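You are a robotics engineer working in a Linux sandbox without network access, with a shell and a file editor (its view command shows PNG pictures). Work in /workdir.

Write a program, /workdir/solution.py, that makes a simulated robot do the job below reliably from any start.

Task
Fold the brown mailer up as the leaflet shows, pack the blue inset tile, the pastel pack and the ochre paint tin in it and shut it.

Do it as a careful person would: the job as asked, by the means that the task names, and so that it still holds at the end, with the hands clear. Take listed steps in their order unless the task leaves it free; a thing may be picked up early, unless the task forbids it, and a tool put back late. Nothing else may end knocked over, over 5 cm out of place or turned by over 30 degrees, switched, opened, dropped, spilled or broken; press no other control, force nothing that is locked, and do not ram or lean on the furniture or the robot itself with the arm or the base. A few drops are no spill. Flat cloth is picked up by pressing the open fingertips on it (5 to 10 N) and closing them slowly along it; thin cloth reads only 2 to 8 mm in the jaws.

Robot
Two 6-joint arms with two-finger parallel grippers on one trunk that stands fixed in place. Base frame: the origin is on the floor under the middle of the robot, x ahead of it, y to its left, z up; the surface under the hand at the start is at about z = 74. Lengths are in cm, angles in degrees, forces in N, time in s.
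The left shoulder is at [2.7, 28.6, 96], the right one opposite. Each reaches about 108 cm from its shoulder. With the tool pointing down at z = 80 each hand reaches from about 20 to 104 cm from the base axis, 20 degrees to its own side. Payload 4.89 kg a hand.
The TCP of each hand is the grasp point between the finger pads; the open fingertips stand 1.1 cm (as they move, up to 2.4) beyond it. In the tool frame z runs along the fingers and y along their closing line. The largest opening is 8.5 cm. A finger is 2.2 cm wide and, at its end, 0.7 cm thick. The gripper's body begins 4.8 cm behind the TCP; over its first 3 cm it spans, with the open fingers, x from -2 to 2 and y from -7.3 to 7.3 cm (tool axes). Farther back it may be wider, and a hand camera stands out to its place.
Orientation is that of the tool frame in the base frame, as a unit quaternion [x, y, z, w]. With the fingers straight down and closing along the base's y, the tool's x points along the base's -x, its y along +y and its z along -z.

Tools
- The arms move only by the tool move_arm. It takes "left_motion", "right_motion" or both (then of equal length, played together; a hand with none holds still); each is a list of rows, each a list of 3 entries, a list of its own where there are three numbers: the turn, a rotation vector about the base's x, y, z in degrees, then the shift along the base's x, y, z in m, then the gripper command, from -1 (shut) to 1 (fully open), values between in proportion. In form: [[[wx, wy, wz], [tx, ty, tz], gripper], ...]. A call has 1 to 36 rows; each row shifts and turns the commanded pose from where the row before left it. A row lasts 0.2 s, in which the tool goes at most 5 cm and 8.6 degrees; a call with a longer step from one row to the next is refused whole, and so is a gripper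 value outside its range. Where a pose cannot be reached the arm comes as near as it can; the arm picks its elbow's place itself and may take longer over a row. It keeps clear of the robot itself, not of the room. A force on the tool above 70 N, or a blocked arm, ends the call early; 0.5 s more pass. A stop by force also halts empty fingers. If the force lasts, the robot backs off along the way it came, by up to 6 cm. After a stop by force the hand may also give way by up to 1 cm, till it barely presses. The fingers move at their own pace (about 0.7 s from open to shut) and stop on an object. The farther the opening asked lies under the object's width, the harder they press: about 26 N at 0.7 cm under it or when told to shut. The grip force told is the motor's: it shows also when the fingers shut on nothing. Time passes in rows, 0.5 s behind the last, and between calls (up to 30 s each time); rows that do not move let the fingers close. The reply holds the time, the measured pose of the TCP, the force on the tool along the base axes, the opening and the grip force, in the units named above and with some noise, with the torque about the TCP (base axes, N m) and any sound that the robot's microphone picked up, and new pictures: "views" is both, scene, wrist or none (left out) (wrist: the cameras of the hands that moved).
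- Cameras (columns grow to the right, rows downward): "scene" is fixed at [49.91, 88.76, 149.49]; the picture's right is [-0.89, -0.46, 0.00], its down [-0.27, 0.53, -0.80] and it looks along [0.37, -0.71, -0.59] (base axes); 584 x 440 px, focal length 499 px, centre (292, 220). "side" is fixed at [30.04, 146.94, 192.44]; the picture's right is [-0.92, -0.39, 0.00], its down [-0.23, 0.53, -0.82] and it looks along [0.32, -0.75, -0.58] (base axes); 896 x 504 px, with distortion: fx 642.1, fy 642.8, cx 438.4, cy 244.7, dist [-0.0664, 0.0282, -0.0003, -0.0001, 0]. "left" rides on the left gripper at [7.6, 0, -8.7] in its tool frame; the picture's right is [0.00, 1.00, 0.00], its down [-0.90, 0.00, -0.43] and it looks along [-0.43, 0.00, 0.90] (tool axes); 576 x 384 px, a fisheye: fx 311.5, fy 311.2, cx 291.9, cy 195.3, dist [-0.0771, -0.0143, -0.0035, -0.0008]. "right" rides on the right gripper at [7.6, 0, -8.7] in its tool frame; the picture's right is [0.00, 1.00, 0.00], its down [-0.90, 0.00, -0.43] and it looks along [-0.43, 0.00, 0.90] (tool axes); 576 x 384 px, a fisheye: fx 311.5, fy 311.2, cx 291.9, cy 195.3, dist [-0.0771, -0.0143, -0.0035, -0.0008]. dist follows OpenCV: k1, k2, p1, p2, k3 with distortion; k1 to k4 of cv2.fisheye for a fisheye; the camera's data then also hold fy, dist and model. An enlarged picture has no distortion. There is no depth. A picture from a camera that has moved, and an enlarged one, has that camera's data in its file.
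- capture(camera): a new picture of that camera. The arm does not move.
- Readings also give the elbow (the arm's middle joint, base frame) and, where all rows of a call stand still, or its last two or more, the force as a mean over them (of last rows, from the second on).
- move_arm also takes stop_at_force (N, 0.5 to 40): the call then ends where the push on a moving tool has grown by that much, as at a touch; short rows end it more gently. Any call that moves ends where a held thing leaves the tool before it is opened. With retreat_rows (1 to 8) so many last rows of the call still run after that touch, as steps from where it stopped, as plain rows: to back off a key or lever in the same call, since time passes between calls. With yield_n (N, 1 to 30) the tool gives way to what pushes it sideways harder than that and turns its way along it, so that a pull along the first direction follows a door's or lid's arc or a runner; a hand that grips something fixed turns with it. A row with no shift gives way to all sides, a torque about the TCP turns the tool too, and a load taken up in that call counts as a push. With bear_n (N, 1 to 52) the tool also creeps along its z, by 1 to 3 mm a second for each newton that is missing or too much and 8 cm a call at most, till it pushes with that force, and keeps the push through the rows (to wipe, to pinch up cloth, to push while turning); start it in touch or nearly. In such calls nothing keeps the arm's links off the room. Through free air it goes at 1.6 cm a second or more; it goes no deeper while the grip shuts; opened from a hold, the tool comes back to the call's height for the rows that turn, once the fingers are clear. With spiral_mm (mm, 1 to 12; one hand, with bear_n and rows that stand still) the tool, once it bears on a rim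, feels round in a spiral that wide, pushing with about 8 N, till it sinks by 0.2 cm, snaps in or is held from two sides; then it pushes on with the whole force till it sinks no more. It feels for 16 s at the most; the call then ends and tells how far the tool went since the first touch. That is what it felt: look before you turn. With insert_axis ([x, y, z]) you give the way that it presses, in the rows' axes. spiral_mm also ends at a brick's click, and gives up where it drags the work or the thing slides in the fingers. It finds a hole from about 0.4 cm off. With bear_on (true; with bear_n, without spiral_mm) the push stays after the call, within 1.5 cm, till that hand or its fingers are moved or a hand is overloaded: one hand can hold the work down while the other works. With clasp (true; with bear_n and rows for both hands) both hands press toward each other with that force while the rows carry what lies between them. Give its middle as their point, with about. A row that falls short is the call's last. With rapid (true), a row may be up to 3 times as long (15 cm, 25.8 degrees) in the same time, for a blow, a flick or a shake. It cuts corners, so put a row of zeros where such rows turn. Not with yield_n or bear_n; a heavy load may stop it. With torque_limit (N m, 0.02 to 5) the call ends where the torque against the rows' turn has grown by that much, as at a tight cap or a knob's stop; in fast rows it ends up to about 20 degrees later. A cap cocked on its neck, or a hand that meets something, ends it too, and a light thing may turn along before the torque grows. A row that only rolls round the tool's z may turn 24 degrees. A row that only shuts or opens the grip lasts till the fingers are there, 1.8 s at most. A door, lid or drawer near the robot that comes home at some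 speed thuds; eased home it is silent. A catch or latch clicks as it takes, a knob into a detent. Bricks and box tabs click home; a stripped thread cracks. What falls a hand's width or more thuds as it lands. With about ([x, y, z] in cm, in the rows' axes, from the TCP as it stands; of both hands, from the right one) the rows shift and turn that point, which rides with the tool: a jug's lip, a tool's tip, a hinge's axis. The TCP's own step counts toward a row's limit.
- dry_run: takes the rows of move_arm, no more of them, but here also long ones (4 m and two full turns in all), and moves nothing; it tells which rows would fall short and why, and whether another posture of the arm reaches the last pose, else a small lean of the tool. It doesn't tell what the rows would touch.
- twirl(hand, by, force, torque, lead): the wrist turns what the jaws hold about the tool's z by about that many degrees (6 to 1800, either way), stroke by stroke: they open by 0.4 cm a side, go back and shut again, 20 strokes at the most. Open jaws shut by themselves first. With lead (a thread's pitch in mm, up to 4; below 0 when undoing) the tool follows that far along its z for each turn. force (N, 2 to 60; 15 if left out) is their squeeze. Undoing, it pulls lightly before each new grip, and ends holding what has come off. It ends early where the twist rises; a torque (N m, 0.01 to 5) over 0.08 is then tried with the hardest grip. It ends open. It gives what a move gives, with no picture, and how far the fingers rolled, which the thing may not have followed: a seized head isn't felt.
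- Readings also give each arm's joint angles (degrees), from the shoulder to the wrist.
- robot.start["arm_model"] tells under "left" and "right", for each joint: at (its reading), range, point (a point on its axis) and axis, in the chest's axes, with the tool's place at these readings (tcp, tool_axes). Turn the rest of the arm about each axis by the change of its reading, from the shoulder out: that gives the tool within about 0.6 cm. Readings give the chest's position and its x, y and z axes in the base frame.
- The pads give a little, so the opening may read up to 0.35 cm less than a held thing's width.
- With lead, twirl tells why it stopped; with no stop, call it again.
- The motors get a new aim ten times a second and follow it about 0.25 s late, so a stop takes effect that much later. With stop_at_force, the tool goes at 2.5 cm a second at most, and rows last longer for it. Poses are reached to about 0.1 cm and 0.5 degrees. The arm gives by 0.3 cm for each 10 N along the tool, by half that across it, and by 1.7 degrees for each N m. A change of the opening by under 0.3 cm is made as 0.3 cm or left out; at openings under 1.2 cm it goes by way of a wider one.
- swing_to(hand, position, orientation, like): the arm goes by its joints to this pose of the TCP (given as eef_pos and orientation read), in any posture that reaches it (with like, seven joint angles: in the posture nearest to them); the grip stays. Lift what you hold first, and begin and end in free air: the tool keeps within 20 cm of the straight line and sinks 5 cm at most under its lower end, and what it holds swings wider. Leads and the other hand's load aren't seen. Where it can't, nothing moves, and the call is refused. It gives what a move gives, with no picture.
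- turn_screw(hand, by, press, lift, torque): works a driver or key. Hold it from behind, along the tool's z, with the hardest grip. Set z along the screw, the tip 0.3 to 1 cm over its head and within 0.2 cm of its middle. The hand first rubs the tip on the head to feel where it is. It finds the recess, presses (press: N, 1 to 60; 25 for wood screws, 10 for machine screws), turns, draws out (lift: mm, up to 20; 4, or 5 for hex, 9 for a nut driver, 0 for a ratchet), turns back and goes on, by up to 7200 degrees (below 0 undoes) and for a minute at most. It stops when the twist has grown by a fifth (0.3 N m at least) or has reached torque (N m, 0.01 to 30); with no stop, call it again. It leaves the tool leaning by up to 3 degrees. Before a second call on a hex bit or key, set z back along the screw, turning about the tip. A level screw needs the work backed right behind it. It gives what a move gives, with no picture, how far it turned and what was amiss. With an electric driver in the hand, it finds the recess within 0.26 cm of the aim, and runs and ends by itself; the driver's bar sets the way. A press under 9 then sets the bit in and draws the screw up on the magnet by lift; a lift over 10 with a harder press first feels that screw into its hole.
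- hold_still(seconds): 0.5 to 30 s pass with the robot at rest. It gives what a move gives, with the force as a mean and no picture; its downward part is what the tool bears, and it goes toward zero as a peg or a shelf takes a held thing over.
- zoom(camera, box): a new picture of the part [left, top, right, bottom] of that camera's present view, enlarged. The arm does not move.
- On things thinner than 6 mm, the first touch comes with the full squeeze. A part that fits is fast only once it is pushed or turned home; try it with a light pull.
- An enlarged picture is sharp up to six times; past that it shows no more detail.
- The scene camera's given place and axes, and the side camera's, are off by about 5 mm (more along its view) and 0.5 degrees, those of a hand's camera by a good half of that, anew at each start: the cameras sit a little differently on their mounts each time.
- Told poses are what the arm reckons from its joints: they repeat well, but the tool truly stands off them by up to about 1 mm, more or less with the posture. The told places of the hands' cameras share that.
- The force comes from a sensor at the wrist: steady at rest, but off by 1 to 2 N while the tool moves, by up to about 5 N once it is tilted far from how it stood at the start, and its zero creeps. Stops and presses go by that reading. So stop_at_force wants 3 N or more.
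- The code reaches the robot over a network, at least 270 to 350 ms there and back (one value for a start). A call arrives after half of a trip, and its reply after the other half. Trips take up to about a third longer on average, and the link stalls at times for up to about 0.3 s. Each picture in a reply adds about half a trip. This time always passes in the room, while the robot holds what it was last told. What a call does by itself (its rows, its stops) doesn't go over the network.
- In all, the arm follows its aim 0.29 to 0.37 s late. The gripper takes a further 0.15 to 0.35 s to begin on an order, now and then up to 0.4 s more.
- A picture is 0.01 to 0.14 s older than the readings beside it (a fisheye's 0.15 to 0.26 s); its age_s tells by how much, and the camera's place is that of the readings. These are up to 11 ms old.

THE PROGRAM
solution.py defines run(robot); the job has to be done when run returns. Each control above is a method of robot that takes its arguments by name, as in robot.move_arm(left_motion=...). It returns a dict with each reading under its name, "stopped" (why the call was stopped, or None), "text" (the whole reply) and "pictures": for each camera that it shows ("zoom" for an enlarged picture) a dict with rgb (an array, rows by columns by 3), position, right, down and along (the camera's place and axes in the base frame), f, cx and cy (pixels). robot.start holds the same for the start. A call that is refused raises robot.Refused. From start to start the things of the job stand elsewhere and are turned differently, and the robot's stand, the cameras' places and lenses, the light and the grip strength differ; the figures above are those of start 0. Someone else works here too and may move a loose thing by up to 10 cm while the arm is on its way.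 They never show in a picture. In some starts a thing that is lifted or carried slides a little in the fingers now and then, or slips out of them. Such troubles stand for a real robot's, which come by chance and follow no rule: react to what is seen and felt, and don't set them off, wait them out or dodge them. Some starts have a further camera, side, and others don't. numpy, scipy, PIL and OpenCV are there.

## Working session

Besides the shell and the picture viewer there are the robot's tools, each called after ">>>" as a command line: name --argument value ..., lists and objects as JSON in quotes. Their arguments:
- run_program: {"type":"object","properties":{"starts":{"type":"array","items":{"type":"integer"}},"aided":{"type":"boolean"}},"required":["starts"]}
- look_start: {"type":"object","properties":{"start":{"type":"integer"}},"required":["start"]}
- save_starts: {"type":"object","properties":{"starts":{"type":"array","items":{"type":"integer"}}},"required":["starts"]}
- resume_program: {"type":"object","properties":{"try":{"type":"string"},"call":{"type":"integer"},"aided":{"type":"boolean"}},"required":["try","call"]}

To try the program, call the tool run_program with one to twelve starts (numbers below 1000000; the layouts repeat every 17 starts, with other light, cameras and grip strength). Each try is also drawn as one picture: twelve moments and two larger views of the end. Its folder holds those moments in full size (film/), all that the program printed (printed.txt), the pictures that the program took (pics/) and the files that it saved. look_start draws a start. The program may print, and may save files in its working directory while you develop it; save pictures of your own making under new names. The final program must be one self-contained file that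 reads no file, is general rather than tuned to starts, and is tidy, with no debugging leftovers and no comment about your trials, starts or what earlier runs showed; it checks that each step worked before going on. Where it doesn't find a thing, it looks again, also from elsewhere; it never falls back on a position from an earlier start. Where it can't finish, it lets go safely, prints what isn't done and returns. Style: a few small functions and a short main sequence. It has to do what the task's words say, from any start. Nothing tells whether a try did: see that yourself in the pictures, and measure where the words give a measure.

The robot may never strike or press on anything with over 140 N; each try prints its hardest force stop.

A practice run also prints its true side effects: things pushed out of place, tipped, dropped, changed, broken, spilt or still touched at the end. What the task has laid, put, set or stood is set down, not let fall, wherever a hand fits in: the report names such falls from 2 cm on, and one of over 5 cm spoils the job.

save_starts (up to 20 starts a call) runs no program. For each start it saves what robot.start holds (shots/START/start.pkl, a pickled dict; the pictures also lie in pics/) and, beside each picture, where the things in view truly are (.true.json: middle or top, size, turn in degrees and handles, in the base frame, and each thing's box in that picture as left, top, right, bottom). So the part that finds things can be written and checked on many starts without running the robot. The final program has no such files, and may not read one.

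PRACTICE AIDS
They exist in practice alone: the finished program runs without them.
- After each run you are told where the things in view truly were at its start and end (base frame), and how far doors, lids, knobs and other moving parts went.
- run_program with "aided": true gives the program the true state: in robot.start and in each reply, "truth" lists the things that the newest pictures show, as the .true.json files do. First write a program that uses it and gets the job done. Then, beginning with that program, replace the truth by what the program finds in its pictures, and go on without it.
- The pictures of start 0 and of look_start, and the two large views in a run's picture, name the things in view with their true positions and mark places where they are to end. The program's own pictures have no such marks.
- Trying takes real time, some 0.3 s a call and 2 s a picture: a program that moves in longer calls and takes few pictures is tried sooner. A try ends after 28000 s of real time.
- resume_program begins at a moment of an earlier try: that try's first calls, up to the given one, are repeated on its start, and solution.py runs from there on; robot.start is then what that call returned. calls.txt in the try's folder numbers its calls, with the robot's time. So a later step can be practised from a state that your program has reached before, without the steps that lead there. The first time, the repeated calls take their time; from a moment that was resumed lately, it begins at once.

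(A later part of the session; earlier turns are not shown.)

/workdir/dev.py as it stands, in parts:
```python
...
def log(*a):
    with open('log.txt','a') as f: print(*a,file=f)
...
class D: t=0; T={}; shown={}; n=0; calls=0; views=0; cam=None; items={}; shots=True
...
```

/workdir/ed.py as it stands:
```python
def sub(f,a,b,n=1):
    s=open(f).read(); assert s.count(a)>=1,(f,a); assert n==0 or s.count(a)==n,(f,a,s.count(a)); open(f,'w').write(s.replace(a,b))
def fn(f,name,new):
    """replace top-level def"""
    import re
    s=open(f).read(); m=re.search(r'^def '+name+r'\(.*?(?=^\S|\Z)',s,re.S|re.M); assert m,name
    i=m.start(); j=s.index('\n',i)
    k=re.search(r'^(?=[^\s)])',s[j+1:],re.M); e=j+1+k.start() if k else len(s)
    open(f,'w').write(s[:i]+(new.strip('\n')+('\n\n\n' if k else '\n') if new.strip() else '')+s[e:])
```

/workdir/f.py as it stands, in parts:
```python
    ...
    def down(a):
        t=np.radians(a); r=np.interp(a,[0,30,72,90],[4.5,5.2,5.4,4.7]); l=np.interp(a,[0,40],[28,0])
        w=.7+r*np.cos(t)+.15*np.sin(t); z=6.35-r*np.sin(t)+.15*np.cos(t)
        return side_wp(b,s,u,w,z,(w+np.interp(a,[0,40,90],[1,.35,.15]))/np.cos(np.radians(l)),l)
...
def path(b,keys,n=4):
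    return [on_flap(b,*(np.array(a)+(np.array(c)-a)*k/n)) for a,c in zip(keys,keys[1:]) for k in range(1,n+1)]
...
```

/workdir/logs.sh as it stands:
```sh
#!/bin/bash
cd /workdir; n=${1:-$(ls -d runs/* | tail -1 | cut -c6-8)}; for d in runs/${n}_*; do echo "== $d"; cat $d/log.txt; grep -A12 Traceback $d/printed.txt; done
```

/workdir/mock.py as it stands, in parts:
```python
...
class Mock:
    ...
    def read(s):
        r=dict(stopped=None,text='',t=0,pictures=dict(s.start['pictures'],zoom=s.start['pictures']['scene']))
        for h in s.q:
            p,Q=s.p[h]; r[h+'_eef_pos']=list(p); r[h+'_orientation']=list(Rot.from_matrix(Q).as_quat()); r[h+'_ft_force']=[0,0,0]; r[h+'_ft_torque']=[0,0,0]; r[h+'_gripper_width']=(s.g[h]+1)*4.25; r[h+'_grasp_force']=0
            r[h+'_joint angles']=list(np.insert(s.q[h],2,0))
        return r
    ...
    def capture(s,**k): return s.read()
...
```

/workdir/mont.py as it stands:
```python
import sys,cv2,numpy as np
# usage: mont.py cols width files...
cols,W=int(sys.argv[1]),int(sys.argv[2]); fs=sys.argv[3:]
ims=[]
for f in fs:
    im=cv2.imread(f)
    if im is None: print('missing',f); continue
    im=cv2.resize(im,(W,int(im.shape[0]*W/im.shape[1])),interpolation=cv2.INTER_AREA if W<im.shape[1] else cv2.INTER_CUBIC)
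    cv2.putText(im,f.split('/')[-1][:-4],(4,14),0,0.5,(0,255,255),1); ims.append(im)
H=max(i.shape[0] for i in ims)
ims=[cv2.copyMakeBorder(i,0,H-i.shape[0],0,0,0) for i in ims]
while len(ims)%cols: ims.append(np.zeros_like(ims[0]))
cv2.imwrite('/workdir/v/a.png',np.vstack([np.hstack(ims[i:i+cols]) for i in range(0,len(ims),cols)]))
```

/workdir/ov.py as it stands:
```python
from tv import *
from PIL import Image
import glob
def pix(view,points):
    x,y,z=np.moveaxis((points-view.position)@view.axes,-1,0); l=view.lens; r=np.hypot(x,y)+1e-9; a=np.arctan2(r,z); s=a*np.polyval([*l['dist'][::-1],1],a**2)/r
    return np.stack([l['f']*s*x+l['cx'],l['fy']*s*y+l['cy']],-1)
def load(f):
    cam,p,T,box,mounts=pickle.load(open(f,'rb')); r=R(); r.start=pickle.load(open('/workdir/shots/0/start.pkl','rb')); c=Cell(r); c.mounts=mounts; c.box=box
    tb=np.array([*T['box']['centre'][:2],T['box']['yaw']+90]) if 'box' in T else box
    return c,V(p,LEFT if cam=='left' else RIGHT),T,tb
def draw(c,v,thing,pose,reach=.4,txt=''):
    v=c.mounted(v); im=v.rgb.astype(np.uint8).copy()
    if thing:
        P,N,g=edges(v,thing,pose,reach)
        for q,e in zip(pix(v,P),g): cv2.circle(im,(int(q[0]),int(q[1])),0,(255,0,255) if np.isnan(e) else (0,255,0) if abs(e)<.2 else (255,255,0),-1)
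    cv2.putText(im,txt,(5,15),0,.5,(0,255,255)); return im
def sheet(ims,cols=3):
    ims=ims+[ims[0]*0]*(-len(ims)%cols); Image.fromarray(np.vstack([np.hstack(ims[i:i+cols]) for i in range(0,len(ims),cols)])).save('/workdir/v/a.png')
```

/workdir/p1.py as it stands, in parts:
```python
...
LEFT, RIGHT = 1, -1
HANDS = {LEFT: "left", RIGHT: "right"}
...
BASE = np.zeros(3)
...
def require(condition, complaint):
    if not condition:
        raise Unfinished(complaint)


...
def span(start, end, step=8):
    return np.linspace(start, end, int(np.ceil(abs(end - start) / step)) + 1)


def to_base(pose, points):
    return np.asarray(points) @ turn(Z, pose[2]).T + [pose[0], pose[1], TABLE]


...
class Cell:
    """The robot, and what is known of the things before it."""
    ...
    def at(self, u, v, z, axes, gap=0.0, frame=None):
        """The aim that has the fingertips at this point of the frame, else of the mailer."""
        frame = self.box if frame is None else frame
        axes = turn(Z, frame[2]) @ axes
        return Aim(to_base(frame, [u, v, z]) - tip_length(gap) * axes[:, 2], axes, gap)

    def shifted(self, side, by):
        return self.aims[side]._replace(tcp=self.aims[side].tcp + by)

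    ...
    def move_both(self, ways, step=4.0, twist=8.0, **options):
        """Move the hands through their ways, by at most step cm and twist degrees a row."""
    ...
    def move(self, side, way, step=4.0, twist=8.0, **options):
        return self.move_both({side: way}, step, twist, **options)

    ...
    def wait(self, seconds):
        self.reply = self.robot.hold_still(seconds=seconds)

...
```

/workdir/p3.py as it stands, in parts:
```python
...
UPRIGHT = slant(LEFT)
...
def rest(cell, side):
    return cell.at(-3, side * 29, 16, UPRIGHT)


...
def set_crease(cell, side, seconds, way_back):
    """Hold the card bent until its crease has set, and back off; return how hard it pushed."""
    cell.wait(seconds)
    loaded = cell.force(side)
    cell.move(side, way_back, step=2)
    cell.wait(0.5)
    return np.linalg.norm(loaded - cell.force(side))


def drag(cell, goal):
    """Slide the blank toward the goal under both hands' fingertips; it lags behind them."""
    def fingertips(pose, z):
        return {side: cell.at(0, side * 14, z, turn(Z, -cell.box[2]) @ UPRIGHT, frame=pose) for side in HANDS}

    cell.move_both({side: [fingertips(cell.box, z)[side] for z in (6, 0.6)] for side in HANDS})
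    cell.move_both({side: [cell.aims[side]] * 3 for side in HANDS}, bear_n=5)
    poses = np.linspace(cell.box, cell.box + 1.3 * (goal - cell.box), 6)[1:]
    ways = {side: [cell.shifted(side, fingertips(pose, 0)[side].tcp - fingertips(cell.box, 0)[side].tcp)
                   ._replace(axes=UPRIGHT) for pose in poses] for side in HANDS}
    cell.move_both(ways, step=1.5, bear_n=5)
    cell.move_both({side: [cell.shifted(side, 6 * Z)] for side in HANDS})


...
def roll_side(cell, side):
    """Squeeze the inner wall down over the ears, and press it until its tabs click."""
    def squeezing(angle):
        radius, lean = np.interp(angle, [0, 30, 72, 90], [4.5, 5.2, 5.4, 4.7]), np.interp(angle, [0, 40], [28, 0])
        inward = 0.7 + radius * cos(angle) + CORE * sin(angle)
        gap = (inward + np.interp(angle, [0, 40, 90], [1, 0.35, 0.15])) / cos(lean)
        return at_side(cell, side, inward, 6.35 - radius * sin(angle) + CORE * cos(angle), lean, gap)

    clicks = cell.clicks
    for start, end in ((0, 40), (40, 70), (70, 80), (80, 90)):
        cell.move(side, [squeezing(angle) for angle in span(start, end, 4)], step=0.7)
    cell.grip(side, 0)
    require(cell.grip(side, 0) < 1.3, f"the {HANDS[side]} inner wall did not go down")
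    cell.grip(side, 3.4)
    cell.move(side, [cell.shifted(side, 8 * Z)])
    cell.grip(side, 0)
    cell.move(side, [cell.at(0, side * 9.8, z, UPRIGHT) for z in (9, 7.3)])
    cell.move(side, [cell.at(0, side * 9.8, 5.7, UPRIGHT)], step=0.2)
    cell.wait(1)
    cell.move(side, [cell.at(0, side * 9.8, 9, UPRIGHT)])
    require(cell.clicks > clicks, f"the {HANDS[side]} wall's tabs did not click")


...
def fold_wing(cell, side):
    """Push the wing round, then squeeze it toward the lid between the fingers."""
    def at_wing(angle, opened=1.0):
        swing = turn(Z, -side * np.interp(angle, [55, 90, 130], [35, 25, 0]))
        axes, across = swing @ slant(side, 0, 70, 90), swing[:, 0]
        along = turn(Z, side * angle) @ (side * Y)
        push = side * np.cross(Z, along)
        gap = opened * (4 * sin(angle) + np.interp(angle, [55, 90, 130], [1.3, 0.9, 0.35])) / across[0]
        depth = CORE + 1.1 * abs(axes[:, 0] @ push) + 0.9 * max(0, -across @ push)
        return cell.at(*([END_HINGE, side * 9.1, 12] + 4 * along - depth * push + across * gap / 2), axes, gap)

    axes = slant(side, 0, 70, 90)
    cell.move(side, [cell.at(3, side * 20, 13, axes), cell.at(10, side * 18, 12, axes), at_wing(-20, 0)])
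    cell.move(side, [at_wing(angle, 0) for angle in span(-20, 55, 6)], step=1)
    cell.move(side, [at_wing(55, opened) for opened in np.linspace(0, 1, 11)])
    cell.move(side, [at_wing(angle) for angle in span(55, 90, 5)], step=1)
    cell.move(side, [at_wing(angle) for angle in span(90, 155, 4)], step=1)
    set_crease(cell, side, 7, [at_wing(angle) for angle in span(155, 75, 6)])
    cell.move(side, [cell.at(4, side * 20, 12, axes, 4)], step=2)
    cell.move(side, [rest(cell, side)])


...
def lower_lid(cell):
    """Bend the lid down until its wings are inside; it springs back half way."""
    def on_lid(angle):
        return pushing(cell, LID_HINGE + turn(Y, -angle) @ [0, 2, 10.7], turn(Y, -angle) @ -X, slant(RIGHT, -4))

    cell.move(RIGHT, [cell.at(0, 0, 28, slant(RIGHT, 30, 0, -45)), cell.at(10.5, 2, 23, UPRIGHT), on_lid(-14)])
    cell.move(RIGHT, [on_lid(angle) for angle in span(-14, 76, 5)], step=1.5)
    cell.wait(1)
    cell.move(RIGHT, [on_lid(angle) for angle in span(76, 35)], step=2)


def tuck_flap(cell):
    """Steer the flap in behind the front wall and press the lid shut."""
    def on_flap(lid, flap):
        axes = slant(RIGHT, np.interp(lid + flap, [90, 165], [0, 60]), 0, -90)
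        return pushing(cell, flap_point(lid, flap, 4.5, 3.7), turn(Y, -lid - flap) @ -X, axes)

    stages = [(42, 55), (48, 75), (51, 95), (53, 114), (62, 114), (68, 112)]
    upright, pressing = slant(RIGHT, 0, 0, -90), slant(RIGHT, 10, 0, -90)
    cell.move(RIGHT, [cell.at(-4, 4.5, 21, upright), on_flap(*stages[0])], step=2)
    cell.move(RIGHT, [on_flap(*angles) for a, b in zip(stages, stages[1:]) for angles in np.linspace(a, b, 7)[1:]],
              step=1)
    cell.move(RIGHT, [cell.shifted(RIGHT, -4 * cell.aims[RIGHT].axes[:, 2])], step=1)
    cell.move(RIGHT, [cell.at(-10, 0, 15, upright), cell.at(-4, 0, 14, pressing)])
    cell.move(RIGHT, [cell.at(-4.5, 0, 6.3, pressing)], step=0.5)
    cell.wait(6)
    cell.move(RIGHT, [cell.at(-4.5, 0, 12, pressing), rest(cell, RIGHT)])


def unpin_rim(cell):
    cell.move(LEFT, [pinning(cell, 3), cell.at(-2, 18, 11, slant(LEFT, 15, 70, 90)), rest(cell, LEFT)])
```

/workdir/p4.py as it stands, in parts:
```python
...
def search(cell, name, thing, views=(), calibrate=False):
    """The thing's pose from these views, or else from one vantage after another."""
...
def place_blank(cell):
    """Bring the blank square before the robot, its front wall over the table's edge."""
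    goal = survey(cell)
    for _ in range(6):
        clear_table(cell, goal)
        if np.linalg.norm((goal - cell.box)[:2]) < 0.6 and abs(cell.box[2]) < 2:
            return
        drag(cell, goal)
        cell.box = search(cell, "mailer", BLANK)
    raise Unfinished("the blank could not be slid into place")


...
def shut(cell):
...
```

>>> run_program --starts '[8,3,10]' --aided true

```text
start 8: the program ran to its end; ended at 109 s after 70 calls; force stops 0; side effects: none; picture: runs/037_start8/film.png
truly, at the start (base frame, cm): brown mailer middle [76.0, -4.8, 74.1], turned -123.0 degrees; blue inset tile middle [83.1, 29.7, 74.8], turned -57.0 degrees; brown mailer inside top [76.3, -5.0, 74.3], turned -123.0 degrees; pastel pack middle [75.2, -38.2, 74.8], turned 5.0 degrees; ochre paint tin middle [84.0, -33.4, 74.8], turned -88.0 degrees; brown mailer left front ear middle [75.1, 11.1, 74.1], turned to -0.0 degrees (shut 90.0, open 0.0); brown mailer front wall middle [68.0, 0.4, 74.1], turned to 0.0 degrees (shut 90.0, open 0.0); brown mailer left wall top middle [85.2, 9.5, 74.1], turned to 0.0 degrees (shut 90.0, open 0.0); brown mailer right inner wall middle [64.9, -21.9, 74.1], turned to 0.0 degrees (shut 90.0, open 0.0); brown mailer left outer wall middle [83.3, 6.6, 74.1], turned to 0.0 degrees (shut 90.0, open 0.0); brown mailer left inner wall middle [87.1, 12.4, 74.1], turned to 0.0 degrees (shut 90.0, open 0.0); brown mailer right wall top middle [66.7, -19.0, 74.1], turned to 0.0 degrees (shut 90.0, open 0.0); brown mailer right back ear middle [76.9, -20.7, 74.1], turned to 0.0 degrees (shut 90.0, open 0.0); brown mailer right outer wall middle [68.6, -16.1, 74.1], turned to 0.0 degrees (shut 90.0, open 0.0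); brown mailer right lid wing middle [85.7, -24.8, 74.1], turned to 0.0 degrees (shut 90.0, open 0.0); brown mailer right front ear middle [61.1, -10.4, 74.1], turned to -0.0 degrees (shut 90.0, open 0.0)
truly, at the end (base frame, cm): brown mailer middle [67.6, -4.0, 74.2], turned -92.0 degrees; blue inset tile middle [83.1, 29.7, 74.8], turned -57.0 degrees; brown mailer inside top [68.0, -4.0, 74.3], turned -92.0 degrees; pastel pack middle [75.2, -38.2, 74.8], turned 5.0 degrees; ochre paint tin middle [84.2, -47.6, 74.8], turned -88.0 degrees; brown mailer right wall top middle [67.0, -20.9, 74.2], turned to 0.3 degrees (shut 90.0, open 0.0); brown mailer right inner wall middle [66.9, -24.4, 74.2], turned to 0.0 degrees (shut 90.0, open 0.0); brown mailer left inner wall middle [68.4, 16.4, 74.2], turned to -0.0 degrees (shut 90.0, open 0.0); brown mailer right back ear middle [76.6, -17.2, 74.2], turned to 0.0 degrees (shut 90.0, open 0.0); brown mailer right outer wall middle [67.1, -17.4, 74.1], turned to -0.0 degrees (shut 90.0, open 0.0); brown mailer left wall top middle [68.3, 13.0, 74.2], turned to 0.3 degrees (shut 90.0, open 0.0); brown mailer left outer wall middle [68.2, 9.5, 74.1], turned to 0.0 degrees (shut 90.0, open 0.0); brown mailer left back ear middle [77.6, 8.5, 74.2], turned to 0.0 degrees (shut 90.0, open 0.0); brown mailer right lid wing middle [86.3, -16.2, 74.2], turned to 0.0 degrees (shut 90.0, open 0.0); brown mailer right front ear middle [57.7, -16.4, 74.2], turned to 0.0 degrees (shut 90.0, open 0.0); brown mailer left front ear middle [58.7, 9.3, 74.2], turned to 0.0 degrees (shut 90.0, open 0.0)
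truly, parts that move: brown mailer left front ear turns from 90 (shut) to 0 (open) degrees: -0 at the start, -0 to -0 on the way, 0 at the end; brown mailer front wall turns from 90 (shut) to 0 (open) degrees: 0 at the start, 0 to 0 on the way, 0 at the end; brown mailer left wall top turns from 90 (shut) to 0 (open) degrees: 0 at the start, 0 to 0.3 on the way, 0.3 at the end; brown mailer right inner wall turns from 90 (shut) to 0 (open) degrees: 0 at the start, 0 to 0 on the way, 0 at the end; brown mailer left outer wall turns from 90 (shut) to 0 (open) degrees: 0 at the start, 0 to 0 on the way, 0 at the end; brown mailer left inner wall turns from 90 (shut) to 0 (open) degrees: 0 at the start, 0 to 0 on the way, -0 at the end; brown mailer right wall top turns from 90 (shut) to 0 (open) degrees: 0 at the start, 0 to 0.3 on the way, 0.3 at the end; brown mailer right back ear turns from 90 (shut) to 0 (open) degrees: 0 at the start, 0 to 0 on the way, 0 at the end
Not finished: the blank could not be slid into place.

start 3: the program ran to its end; ended at 717 s after 300 calls; force stops 0; side effects: none; picture: runs/037_start3/film.png
truly, at the start (base frame, cm): brown mailer middle [73.8, -5.6, 74.1], turned -78.0 degrees; blue inset tile middle [75.7, 36.7, 74.8], turned -108.0 degrees; brown mailer inside top [74.2, -5.5, 74.3], turned -78.0 degrees; pastel pack middle [67.6, -34.1, 74.8], turned -1.0 degrees; ochre paint tin middle [88.7, -35.0, 74.8], turned -98.0 degrees; brown mailer left inner wall middle [69.4, 14.3, 74.1], turned to 0.0 degrees (shut 90.0, open 0.0); brown mailer left wall top middle [70.1, 11.0, 74.1], turned to 0.0 degrees (shut 90.0, open 0.0); brown mailer left front ear middle [61.8, 4.9, 74.1], turned to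 -0.0 degrees (shut 90.0, open 0.0); brown mailer left outer wall middle [70.9, 7.6, 74.1], turned to 0.0 degrees (shut 90.0, open 0.0); brown mailer right inner wall middle [78.2, -25.6, 74.1], turned to 0.0 degrees (shut 90.0, open 0.0); brown mailer right front ear middle [67.4, -20.2, 74.1], turned to -0.0 degrees (shut 90.0, open 0.0); brown mailer right wall top middle [77.5, -22.2, 74.1], turned to 0.0 degrees (shut 90.0, open 0.0); brown mailer left back ear middle [80.2, 9.0, 74.1], turned to 0.0 degrees (shut 90.0, open 0.0); brown mailer right outer wall middle [76.7, -18.8, 74.1], turned to 0.0 degrees (shut 90.0, open 0.0); brown mailer front wall middle [64.5, -7.7, 74.1], turned to 0.0 degrees (shut 90.0, open 0.0); brown mailer right back ear middle [85.8, -16.2, 74.1], turned to 0.0 degrees (shut 90.0, open 0.0)
truly, at the end (base frame, cm): brown mailer middle [67.7, -4.0, 74.1], turned -89.0 degrees; blue inset tile middle [65.2, -0.9, 75.1], turned -88.0 degrees; brown mailer inside top [68.1, -4.0, 74.3], turned -89.0 degrees; pastel pack middle [68.0, -7.2, 75.1], turned 1.0 degrees; ochre paint tin middle [70.5, -0.9, 75.1], turned -107.0 degrees; brown mailer right wall top middle [67.9, -14.0, 80.5], turned to 88.6 degrees (shut 90.0, open 0.0); brown mailer left wall top middle [67.5, 6.0, 80.5], turned to 89.5 degrees (shut 90.0, open 0.0); brown mailer right outer wall middle [67.9, -14.3, 77.3], turned to 89.6 degrees (shut 90.0, open 0.0); brown mailer left outer wall middle [67.5, 6.4, 77.3], turned to 89.6 degrees (shut 90.0, open 0.0); brown mailer right front ear middle [64.3, -14.0, 77.2], turned to 89.6 degrees (shut 90.0, open 0.0); brown mailer left front ear middle [64.0, 6.0, 77.2], turned to 89.6 degrees (shut 90.0, open 0.0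); brown mailer right inner wall middle [67.9, -13.6, 77.4], turned to 90.8 degrees (shut 90.0, open 0.0); brown mailer left inner wall middle [67.5, 5.7, 77.4], turned to 89.9 degrees (shut 90.0, open 0.0); brown mailer right lid wing middle [67.9, -13.1, 77.9], turned to 92.4 degrees (shut 90.0, open 0.0); brown mailer left lid wing middle [67.6, 5.1, 77.9], turned to 92.7 degrees (shut 90.0, open 0.0); brown mailer right back ear middle [71.4, -13.9, 77.1], turned to 89.6 degrees (shut 90.0, open 0.0)
truly, parts that move: brown mailer left inner wall turns from 90 (shut) to 0 (open) degrees: 0 at the start, 0 to 109.6 on the way, 89.9 at the end; brown mailer left wall top turns from 90 (shut) to 0 (open) degrees: 0 at the start, 0 to 99.5 on the way, 89.5 at the end; brown mailer left front ear turns from 90 (shut) to 0 (open) degrees: -0 at the start, -4.2 to 158 on the way, 89.6 at the end; brown mailer left outer wall turns from 90 (shut) to 0 (open) degrees: 0 at the start, 0 to 90.4 on the way, 89.6 at the end; brown mailer right inner wall turns from 90 (shut) to 0 (open) degrees: 0 at the start, 0 to 109.6 on the way, 90.8 at the end; brown mailer right front ear turns from 90 (shut) to 0 (open) degrees: -0 at the start, -4.2 to 158.4 on the way, 89.6 at the end; brown mailer right wall top turns from 90 (shut) to 0 (open) degrees: 0 at the start, 0 to 99.4 on the way, 88.6 at the end; brown mailer left back ear turns from 90 (shut) to 0 (open) degrees: 0 at the start, -25.6 to 146.4 on the way, 89.6 at the end

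start 10: the program ran to its end; ended at 649 s after 270 calls; force stops 0; side effects: none; picture: runs/037_start10/film.png
truly, at the start (base frame, cm): brown mailer middle [69.8, -6.6, 74.1], turned -85.0 degrees; blue inset tile middle [67.7, 30.1, 74.8], turned -88.0 degrees; brown mailer inside top [70.2, -6.6, 74.3], turned -85.0 degrees; pastel pack middle [71.6, -40.9, 74.8], turned -16.0 degrees; ochre paint tin middle [91.8, -38.0, 74.8], turned -88.0 degrees; brown mailer left inner wall middle [67.9, 13.7, 74.1], turned to 0.0 degrees (shut 90.0, open 0.0); brown mailer left front ear middle [59.2, 5.3, 74.1], turned to -0.0 degrees (shut 90.0, open 0.0); brown mailer left wall top middle [68.2, 10.3, 74.1], turned to 0.0 degrees (shut 90.0, open 0.0); brown mailer left outer wall middle [68.5, 6.8, 74.1], turned to 0.0 degrees (shut 90.0, open 0.0); brown mailer right inner wall middle [71.6, -27.0, 74.1], turned to 0.0 degrees (shut 90.0, open 0.0); brown mailer left back ear middle [78.0, 7.0, 74.1], turned to 0.0 degrees (shut 90.0, open 0.0); brown mailer right wall top middle [71.3, -23.6, 74.1], turned to 0.0 degrees (shut 90.0, open 0.0); brown mailer right front ear middle [61.5, -20.3, 74.1], turned to -0.0 degrees (shut 90.0, open 0.0); brown mailer front wall middle [60.3, -7.5, 74.1], turned to 0.0 degrees (shut 90.0, open 0.0); brown mailer right outer wall middle [71.0, -20.1, 74.1], turned to 0.0 degrees (shut 90.0, open 0.0); brown mailer right back ear middle [80.3, -18.6, 74.1], turned to 0.0 degrees (shut 90.0, open 0.0)
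truly, at the end (base frame, cm): brown mailer middle [67.4, -4.3, 74.1], turned -90.0 degrees; blue inset tile middle [64.8, -1.3, 75.1], turned -91.0 degrees; brown mailer inside top [67.8, -4.3, 74.3], turned -90.0 degrees; pastel pack middle [67.8, -7.7, 75.1], turned 0.0 degrees; ochre paint tin middle [70.6, -1.3, 75.1], turned -97.0 degrees; brown mailer right wall top middle [67.4, -14.3, 80.5], turned to 87.9 degrees (shut 90.0, open 0.0); brown mailer left wall top middle [67.5, 5.7, 80.4], turned to 94.0 degrees (shut 90.0, open 0.0); brown mailer right outer wall middle [67.4, -14.7, 77.3], turned to 89.6 degrees (shut 90.0, open 0.0); brown mailer left outer wall middle [67.5, 6.0, 77.3], turned to 89.6 degrees (shut 90.0, open 0.0); brown mailer left front ear middle [63.9, 5.7, 77.2], turned to 89.6 degrees (shut 90.0, open 0.0); brown mailer right front ear middle [63.8, -14.3, 77.2], turned to 89.6 degrees (shut 90.0, open 0.0); brown mailer right inner wall middle [67.4, -13.9, 77.4], turned to 91.4 degrees (shut 90.0, open 0.0); brown mailer left lid wing middle [67.5, 5.0, 77.9], turned to 88.0 degrees (shut 90.0, open 0.0); brown mailer left inner wall middle [67.5, 5.4, 77.3], turned to 86.3 degrees (shut 90.0, open 0.0); brown mailer right lid wing middle [67.4, -13.4, 77.9], turned to 92.8 degrees (shut 90.0, open 0.0); brown mailer right back ear middle [70.9, -14.3, 77.1], turned to 89.6 degrees (shut 90.0, open 0.0)
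truly, parts that move: brown mailer left inner wall turns from 90 (shut) to 0 (open) degrees: 0 at the start, 0 to 109.3 on the way, 86.3 at the end; brown mailer left front ear turns from 90 (shut) to 0 (open) degrees: -0 at the start, -6.3 to 159.4 on the way, 89.6 at the end; brown mailer left wall top turns from 90 (shut) to 0 (open) degrees: 0 at the start, 0 to 98.9 on the way, 94 at the end; brown mailer left outer wall turns from 90 (shut) to 0 (open) degrees: 0 at the start, 0 to 90.4 on the way, 89.6 at the end; brown mailer right inner wall turns from 90 (shut) to 0 (open) degrees: 0 at the start, 0 to 109.7 on the way, 91.4 at the end; brown mailer left back ear turns from 90 (shut) to 0 (open) degrees: 0 at the start, -27.1 to 146.9 on the way, 89.6 at the end; brown mailer right wall top turns from 90 (shut) to 0 (open) degrees: 0 at the start, 0 to 99.5 on the way, 87.9 at the end; brown mailer right front ear turns from 90 (shut) to 0 (open) degrees: -0 at the start, -6.3 to 159.3 on the way, 89.6 at the end
```

```bash
cd /workdir && ./logs.sh; cd runs; python3 ../mont.py 4 400 037_start3/*crease_flap.png 037_start3/*lower_lid.png 037_start3/*tuck_flap.png 037_start3/*unpin_rim.png 037_start10/*crease_flap.png 037_start10/*lower_lid.png 037_start10/*tuck_flap.png 037_start10/*unpin_rim.png
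```

```text
== runs/037_start10
11 survey  err[0.1 0 0.1] tin[91.8 -38]e[0.1 0.1] pack[71.6 -40.9]e[0.2 0.1] tile[67.7 30.1]e[0 -0]
16 drag  err[-1.5 2.4 -2.9]
24 drag  err[-0.4 0.3 -0.6]
27 place_blank  err[0.1 -0.1 0.6]
40 raise_lid_part felt1.4 B=20 err[0.2 -0.2 0.6]
48 fold_back_wall felt8.0 B=91 LID=2 eBR=-27 wR=2 err[0.1 -0.1 0.6]
57 fold_front_wall felt7.8 F=80 eBL=-27 err[0.3 -0.1 1.6]
66 fold_earR felt1.2 B=85 eBR=86 err[0.4 -0.1 1.6]
74 fold_earR felt1.1 F=73 eFR=93 err[0.4 -0.1 1.6]
79 hold_front_wall  F=90 err[-0 -0.3 -0.4]
88 fold_earL felt1.4 B=79 eBL=84 err[0.1 -0.4 -0.4]
96 fold_earL felt1.2 eFL=94 err[0.1 -0.4 -0.4]
101 right_back_wall  B=92 err[0.1 -0.4 -0.4]
103 follow_boxL  err[0 -0.1 -0.3]
111 raise_sideL  B=88 eBL=90 iL=12 oL=90 tL=78 err[-0.1 -0.1 -0.3]
    !113 stopped in row 9 (left hand): the held thing left the tool; the commanded pose is now the measured one
    !123 heard: click, click
126 roll_sideL  eFL=90 iL=94 tL=86 err[-0.1 -0.2 -0.3]
130 hold_side_wallL  err[-0.1 -0.1 0.7]
140 raise_sideR  eBR=90 iR=11 oR=90 tR=77 err[-0.2 -0 -0.3]
    !142 stopped in row 9 (right hand): the held thing left the tool; the commanded pose is now the measured one
    !152 heard: click, click
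155 roll_sideR  eFR=90 iR=91 tR=89 err[-0.2 -0 -0.3]
170 set_downR  err[-0.2 -0 -0.3] tinin[3.2 3.1 1.1]e[-0.1 0]
173 follow_boxR  err[-0 -0 -0.2]
175 pack  err[-0 -0 -0.2]
    !184 stopped in row 17 (left hand): the force on the tool changed by as much as was asked; the commanded pose now l
187 set_downL  err[-0 -0 -0.2] tilein[-2.7 3 1.1]e[-0.1 0]
190 follow_boxL  err[-0 -0.1 -0.2]
192 pack  err[-0 -0.1 -0.2]
    !201 stopped in row 17 (right hand): the force on the tool changed by as much as was asked; the commanded pose now 
204 set_downR  err[0.1 -0.1 -0.2] packin[0.3 -3.4 1.1]e[-0 -0.1]
207 follow_boxR  err[0.1 0 -0.1]
209 pack  err[0.1 0 -0.1]
213 hold_side_wallL  err[-0 0 -0.1]
224 fold_wingR felt2.2 B=90 LID=-1 wR=93 err[0.1 0 -0.1]
228 hold_side_wallR  err[0.1 0 -0.1]
241 fold_wingL felt1.3 wL=87 err[0.2 0 -0.1]
255 crease_flap  LID=-8 TF=68 iL=87 tL=94 err[0.1 0 -0.1]
260 lower_lid  LID=45 wL=89 err[0.1 0 -0.1]
268 tuck_flap  LID=92 TF=88 err[0.1 0 -0.1]
270 unpin_rim  err[0.1 0 -0.1]
box [67.3 -4.3 0.1] mounts [-0.01 -0.12 -0.46 -0.29 -0.21 0.16] [0.22 0.07 -0.4 0.09 -0.16 0.07] t 648.3
== runs/037_start3
11 survey  err[-0.1 0 -0.6] tin[88.7 -35]e[-0.3 -0] pack[67.6 -34.1]e[-0.1 0] tile[75.7 36.7]e[0 -0.2]
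22 set_downR  err[-0.1 0 -0.6] tin[83.8 -47.6]e[-0.2 0]
33 set_downR  err[-0.1 0 -0.6] pack[72.6 -46]e[-0.2 0]
38 drag  err[-4.1 1.7 -6.6]
46 drag  err[-1.5 0.9 -3.9]
54 drag  err[-0.3 0.1 -1.6]
57 place_blank  err[0 0 -0.2]
70 raise_lid_part felt1.7 B=21 err[0.1 -0.1 -0.2]
78 fold_back_wall felt8.5 B=91 LID=2 eBR=-26 wR=2 err[0 -0.1 0.8]
87 fold_front_wall felt6.6 B=89 F=80 eBL=-26 err[0.2 -0.1 0.8]
96 fold_earR felt1.2 B=84 eBR=86 err[0.2 -0.1 1.8]
104 fold_earR felt0.8 F=73 eFR=93 err[0.2 -0.1 1.8]
109 hold_front_wall  F=90 err[0 -0.3 -0.2]
118 fold_earL felt1.2 B=78 eBL=84 err[0 -0.3 -0.2]
126 fold_earL felt1.8 eFL=93 err[0 -0.3 -0.2]
131 right_back_wall  B=92 err[0 -0.3 -0.2]
133 follow_boxL  err[-0 -0.2 -0.4]
141 raise_sideL  B=88 eBL=90 iL=11 oL=90 tL=75 err[-0 -0.2 -0.4]
    !152 heard: click, click
155 roll_sideL  eFL=90 iL=94 tL=86 err[-0 -0.2 -0.4]
159 hold_side_wallL  err[-0 -0.1 -0.4]
169 raise_sideR  eBR=90 iR=12 oR=90 tR=77 err[-0 0 -0.4]
    !180 heard: click, click
183 roll_sideR  eFR=90 iR=90 tR=90 err[-0 0 -0.4]
    !195 stopped in row 17 (right hand): the force on the tool changed by as much as was asked; the commanded pose now 
198 set_downR  B=89 err[-0 0 -0.4] tinin[3 2.9 1.1]e[-0.2 -0]
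201 follow_boxR  err[-0.2 -0 -0.4]
203 pack  err[-0.2 -0 -0.4]
    !212 stopped in row 17 (left hand): the force on the tool changed by as much as was asked; the commanded pose now l
215 set_downL  err[-0.2 -0 -0.4] tilein[-2.4 2.9 1.1]e[-0 -0.1]
218 follow_boxL  err[0 -0.1 -0.4]
220 pack  err[0 -0.1 -0.4]
232 set_downR  err[0 -0.1 -0.4] packin[0.2 -3.3 1.1]e[-0.2 -0]
237 follow_boxR  err[-0.2 -0 -0.3]
239 pack  err[-0.2 -0 -0.3]
243 hold_side_wallL  err[-0.2 -0 -0.3]
254 fold_wingR felt1.6 LID=-1 wR=93 err[-0.1 -0 0.7]
258 hold_side_wallR  err[-0.1 0.1 0.7]
271 fold_wingL felt1.5 wL=93 err[-0.1 0.2 -0.3] tilein[-2.4 3 1.1]e[-0.1 0.1]
285 crease_flap  B=91 LID=-9 TF=68 iL=90 tL=90 err[-0.1 0.1 -0.3]
290 lower_lid  LID=43 err[-0.1 0.1 -0.3]
298 tuck_flap  LID=92 TF=88 err[-0.1 0.1 -0.3]
300 unpin_rim  err[-0.1 0.1 -0.3]
box [67.8 -4.1 1.3] mounts [0.08 0.17 -0.13 -0.07 -0.12 -0.38] [0.17 0.12 0.39 -0.03 -0.27 -0.19] t 716.8
== runs/037_start8
11 survey  err[0.1 0.1 0.2] tin[84 -33.4]e[0.1 0.2] pack[75.2 -38.2]e[0.2 0.2] tile[83.1 29.7]e[-0.1 0]
22 set_downR  err[0.1 0.1 0.2] tin[84.2 -47.6]e[0.2 0]
27 drag  err[-3.9 -1.1 13.2]
35 drag  err[-1.7 -0.8 8.7]
43 drag  err[-0.9 -0.2 5.3]
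51 drag  err[-0.4 -0 3.1]
59 drag  err[-0.2 -0.1 1.6]
67 drag  err[-0.1 0 1.2]
FAIL place_blank the blank could not be slid into place
70 place_blank  err[0.1 -0 0.4]
box [67.5 -4 -2.4] mounts [-0.04 -0.03 0.24 -0.04 -0.26 0.02] [-0.08 0.59 -0.39 -0.08 -0.27 0.24] t 108.0
```

View /workdir/v/a.png

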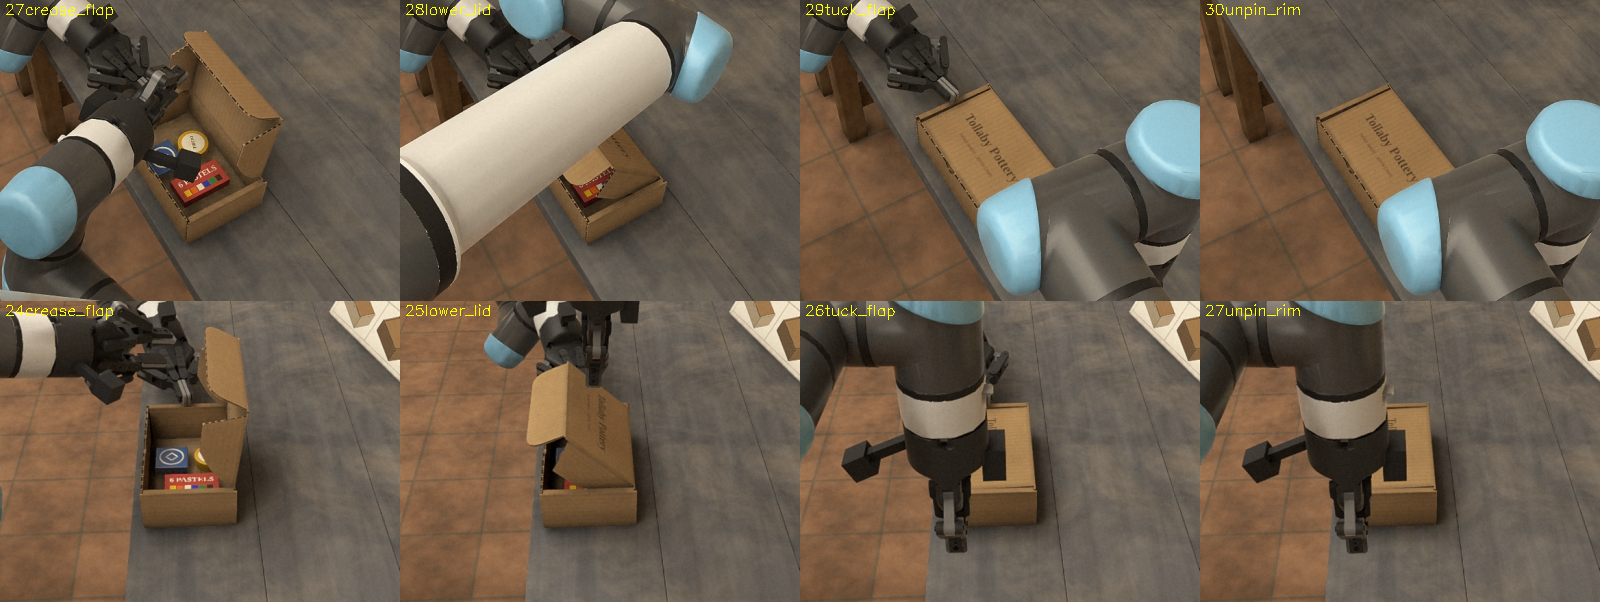

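```bash
cd /workdir && python3 - <<'E'
from ed import *
fn('p3.py','drag','''
def drag(cell, goal):
    """Slide the blank toward the goal under both hands' fingertips; it follows about half way."""
    spots = [[0, side * 19.5, 0] for side in HANDS]
    starts = to_base(cell.box, spots)
    strokes = to_base(goal, spots) - starts
    strokes *= min(1.7, 10 / np.linalg.norm(strokes, axis=1).max())
    cell.move_both({side: [cell.at(x, y, z, UPRIGHT, frame=BASE) for z in (6, 0.6)]
                    for side, (x, y, _) in zip(HANDS, starts)})
    cell.move_both({side: [cell.aims[side]] * 3 for side in HANDS}, bear_n=7)
    cell.move_both({side: [cell.shifted(side, stroke)] for side, stroke in zip(HANDS, strokes)}, step=1.5, bear_n=7)
    cell.move_both({side: [cell.shifted(side, 6 * Z)] for side in HANDS})
''')
sub('p4.py','for _ in range(6):\n        clear_table','for _ in range(12):\n        clear_table')
sub('p3.py','cell.wait(0.5)\n    return np','cell.wait(1)\n    return np')
sub('p3.py','span(90, 155, 4)','span(90, 160, 4)'); sub('p3.py','span(155, 75, 6)','span(160, 75, 6)')
sub('p3.py','''    cell.move(RIGHT, [on_lid(angle) for angle in span(-14, 76, 5)], step=1.5)
''','''    free = cell.move(RIGHT, [on_lid(angle) for angle in span(-14, 76, 5)], step=1.5, stop_at_force=12)
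    require(free, "the lid's wings do not go in")
''')
sub('p3.py','''    cell.move(RIGHT, [cell.at(-4.5, 0, 6.3, pressing)], step=0.5)
    cell.wait(6)
    cell.move(RIGHT, [cell.at(-4.5, 0, 12, pressing), rest(cell, RIGHT)])
''','''    home = cell.move(RIGHT, [cell.at(-4.5, 0, 6.4, pressing)], step=0.5, stop_at_force=15)
    cell.wait(6)
    cell.move(RIGHT, [cell.at(-4.5, 0, 7.5, pressing)], step=0.5)
    spring = set_crease(cell, RIGHT, 1, [cell.at(-4.5, 0, 21, pressing)])
    return home and spring < 0.7
''')
sub('p3.py','"""Steer the flap in behind the front wall and press the lid shut."""','"""Steer the flap in behind the front wall and press the lid down; True if it stays down."""')
sub('p4.py','''    tuck_flap(cell)
    unpin_rim(cell)
''','''    require(any(tuck_flap(cell) for _ in range(3)), "the lid does not stay shut")
    cell.move(RIGHT, [rest(cell, RIGHT)])
    unpin_rim(cell)
''')
open('dev.py','a').write('''_w=Cell.wait
def _wait(s,seconds):
    _w(s,seconds)
    if seconds==7:
        s.robot.capture(camera='scene'); D.top=' '.join(f"{n}^{D.T[n]['now']:.0f}" for n in('wL','wR','TF') if n in D.T and D.T[n]['now']>100); log('   ',D.top)
Cell.wait=_wait
''')
E
cat > sm.py <<'E'
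import sys,glob,re,os
n=sys.argv[1] if sys.argv[1:] else sorted(glob.glob('/workdir/runs/*'))[-1].split('/')[-1][:3]
for d in sorted(glob.glob(f'/workdir/runs/{n}_*'),key=lambda d:int(d.split('start')[1])):
    if not os.path.exists(d+'/log.txt'): print(d,'no log'); continue
    L=open(d+'/log.txt').read().split('\n'); o=[]; x=[]; worst=0
    for l in L:
        w=l.split()
        if not w: continue
        if w[0].startswith('!'):
            if 'click, click' in l or 'as much as was asked' in l or ('left the tool' in l and 'roll' in next((m for m in L[L.index(l):] if m[:1].isdigit()),'')): continue
            x.append(l.strip()[:100]); continue
        if w[0]=='FAIL': x.append(l); continue
        if w[0]=='box': o.append('t'+w[-1]); continue
        if '^' in l: o+=w; continue
        t=w[1] if len(w)>1 else ''
        if t=='drag': o.append('d'); continue
        f=re.search(r'felt(\S+)',l)
        if f: o.append('f'+f[1])
        keep={'right_back_wall':['B'],'fold_wingR':['wR'],'fold_wingL':['wL'],'crease_flap':['TF'],'lower_lid':['LID'],'tuck_flap':['LID','TF'],'fold_earR':['eBR','eFR'],'fold_earL':['eBL','eFL'],'fold_back_wall':['B']}.get(t,[])
        o+=[a for a in w if a.split('=')[0] in keep]
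        if t.startswith('set_down'): o+=re.findall(r'(?:tin|pack|tile)in\[[^\]]*\]',l)[:1] or ['park']
        for m in re.finditer(r'(tin|pack|tile)\S*\[[^\]]*\]e\[(\S+) (\S+)\]',l):
            if max(abs(float(m[2])),abs(float(m[3])))>0.55: x.append(f'{w[0]} {t} {m[0]}')
        e=re.search(r'err\[(\S+) (\S+) (\S+)\]',l)
        if e and not t.startswith(('drag','set_downX')) and (max(abs(float(e[1])),abs(float(e[2])))>0.55 or abs(float(e[3]))>2.5): x.append(f'{w[0]} {t} {e[0]}')
    print(d.split('_')[-1],' '.join(o).replace('d d','dd').replace('d d','dd'))
    for l in x[:14]: print('     ',l)
    p=open(d+'/printed.txt').read()
    if 'Traceback' in p: print(p[-600:])
E
./mk.sh dev.py && python3 mock3.py 8 16 | grep -v "left table': (0.8" | grep -v "'arms': (2.[12]"; python3 sm.py
```

```text
start 8
  park ochre paint tin [84.0, -33.0, -88.0] -> [84.0, -48.0, 0.0]
calls 201
start 16
  park ochre paint tin [96.0, -25.0, -65.0] -> [84.0, -44.0, 0.0]
  park pastel pack [69.0, -34.0, 30.0] -> [70.0, -49.0, 0.0]
calls 210
start3 park park ddd f1.7 f8.5 B=91 f6.6 f1.2 eBR=86 f0.8 eFR=93 f1.2 eBL=84 f1.8 eFL=93 B=92 tinin[3 2.9 1.1] tilein[-2.4 2.9 1.1] packin[0.2 -3.3 1.1] f1.6 wR=93 f1.5 wL=93 TF=68 LID=43 LID=92 TF=88 t716.8
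start8 park dddddd t108.0
      FAIL place_blank the blank could not be slid into place
start10 dd f1.4 f8.0 B=91 f7.8 f1.2 eBR=86 f1.1 eFR=93 f1.4 eBL=84 f1.2 eFL=94 B=92 tinin[3.2 3.1 1.1] tilein[-2.7 3 1.1] packin[0.3 -3.4 1.1] f2.2 wR=93 f1.3 wL=87 TF=68 LID=45 LID=92 TF=88 t648.3
```

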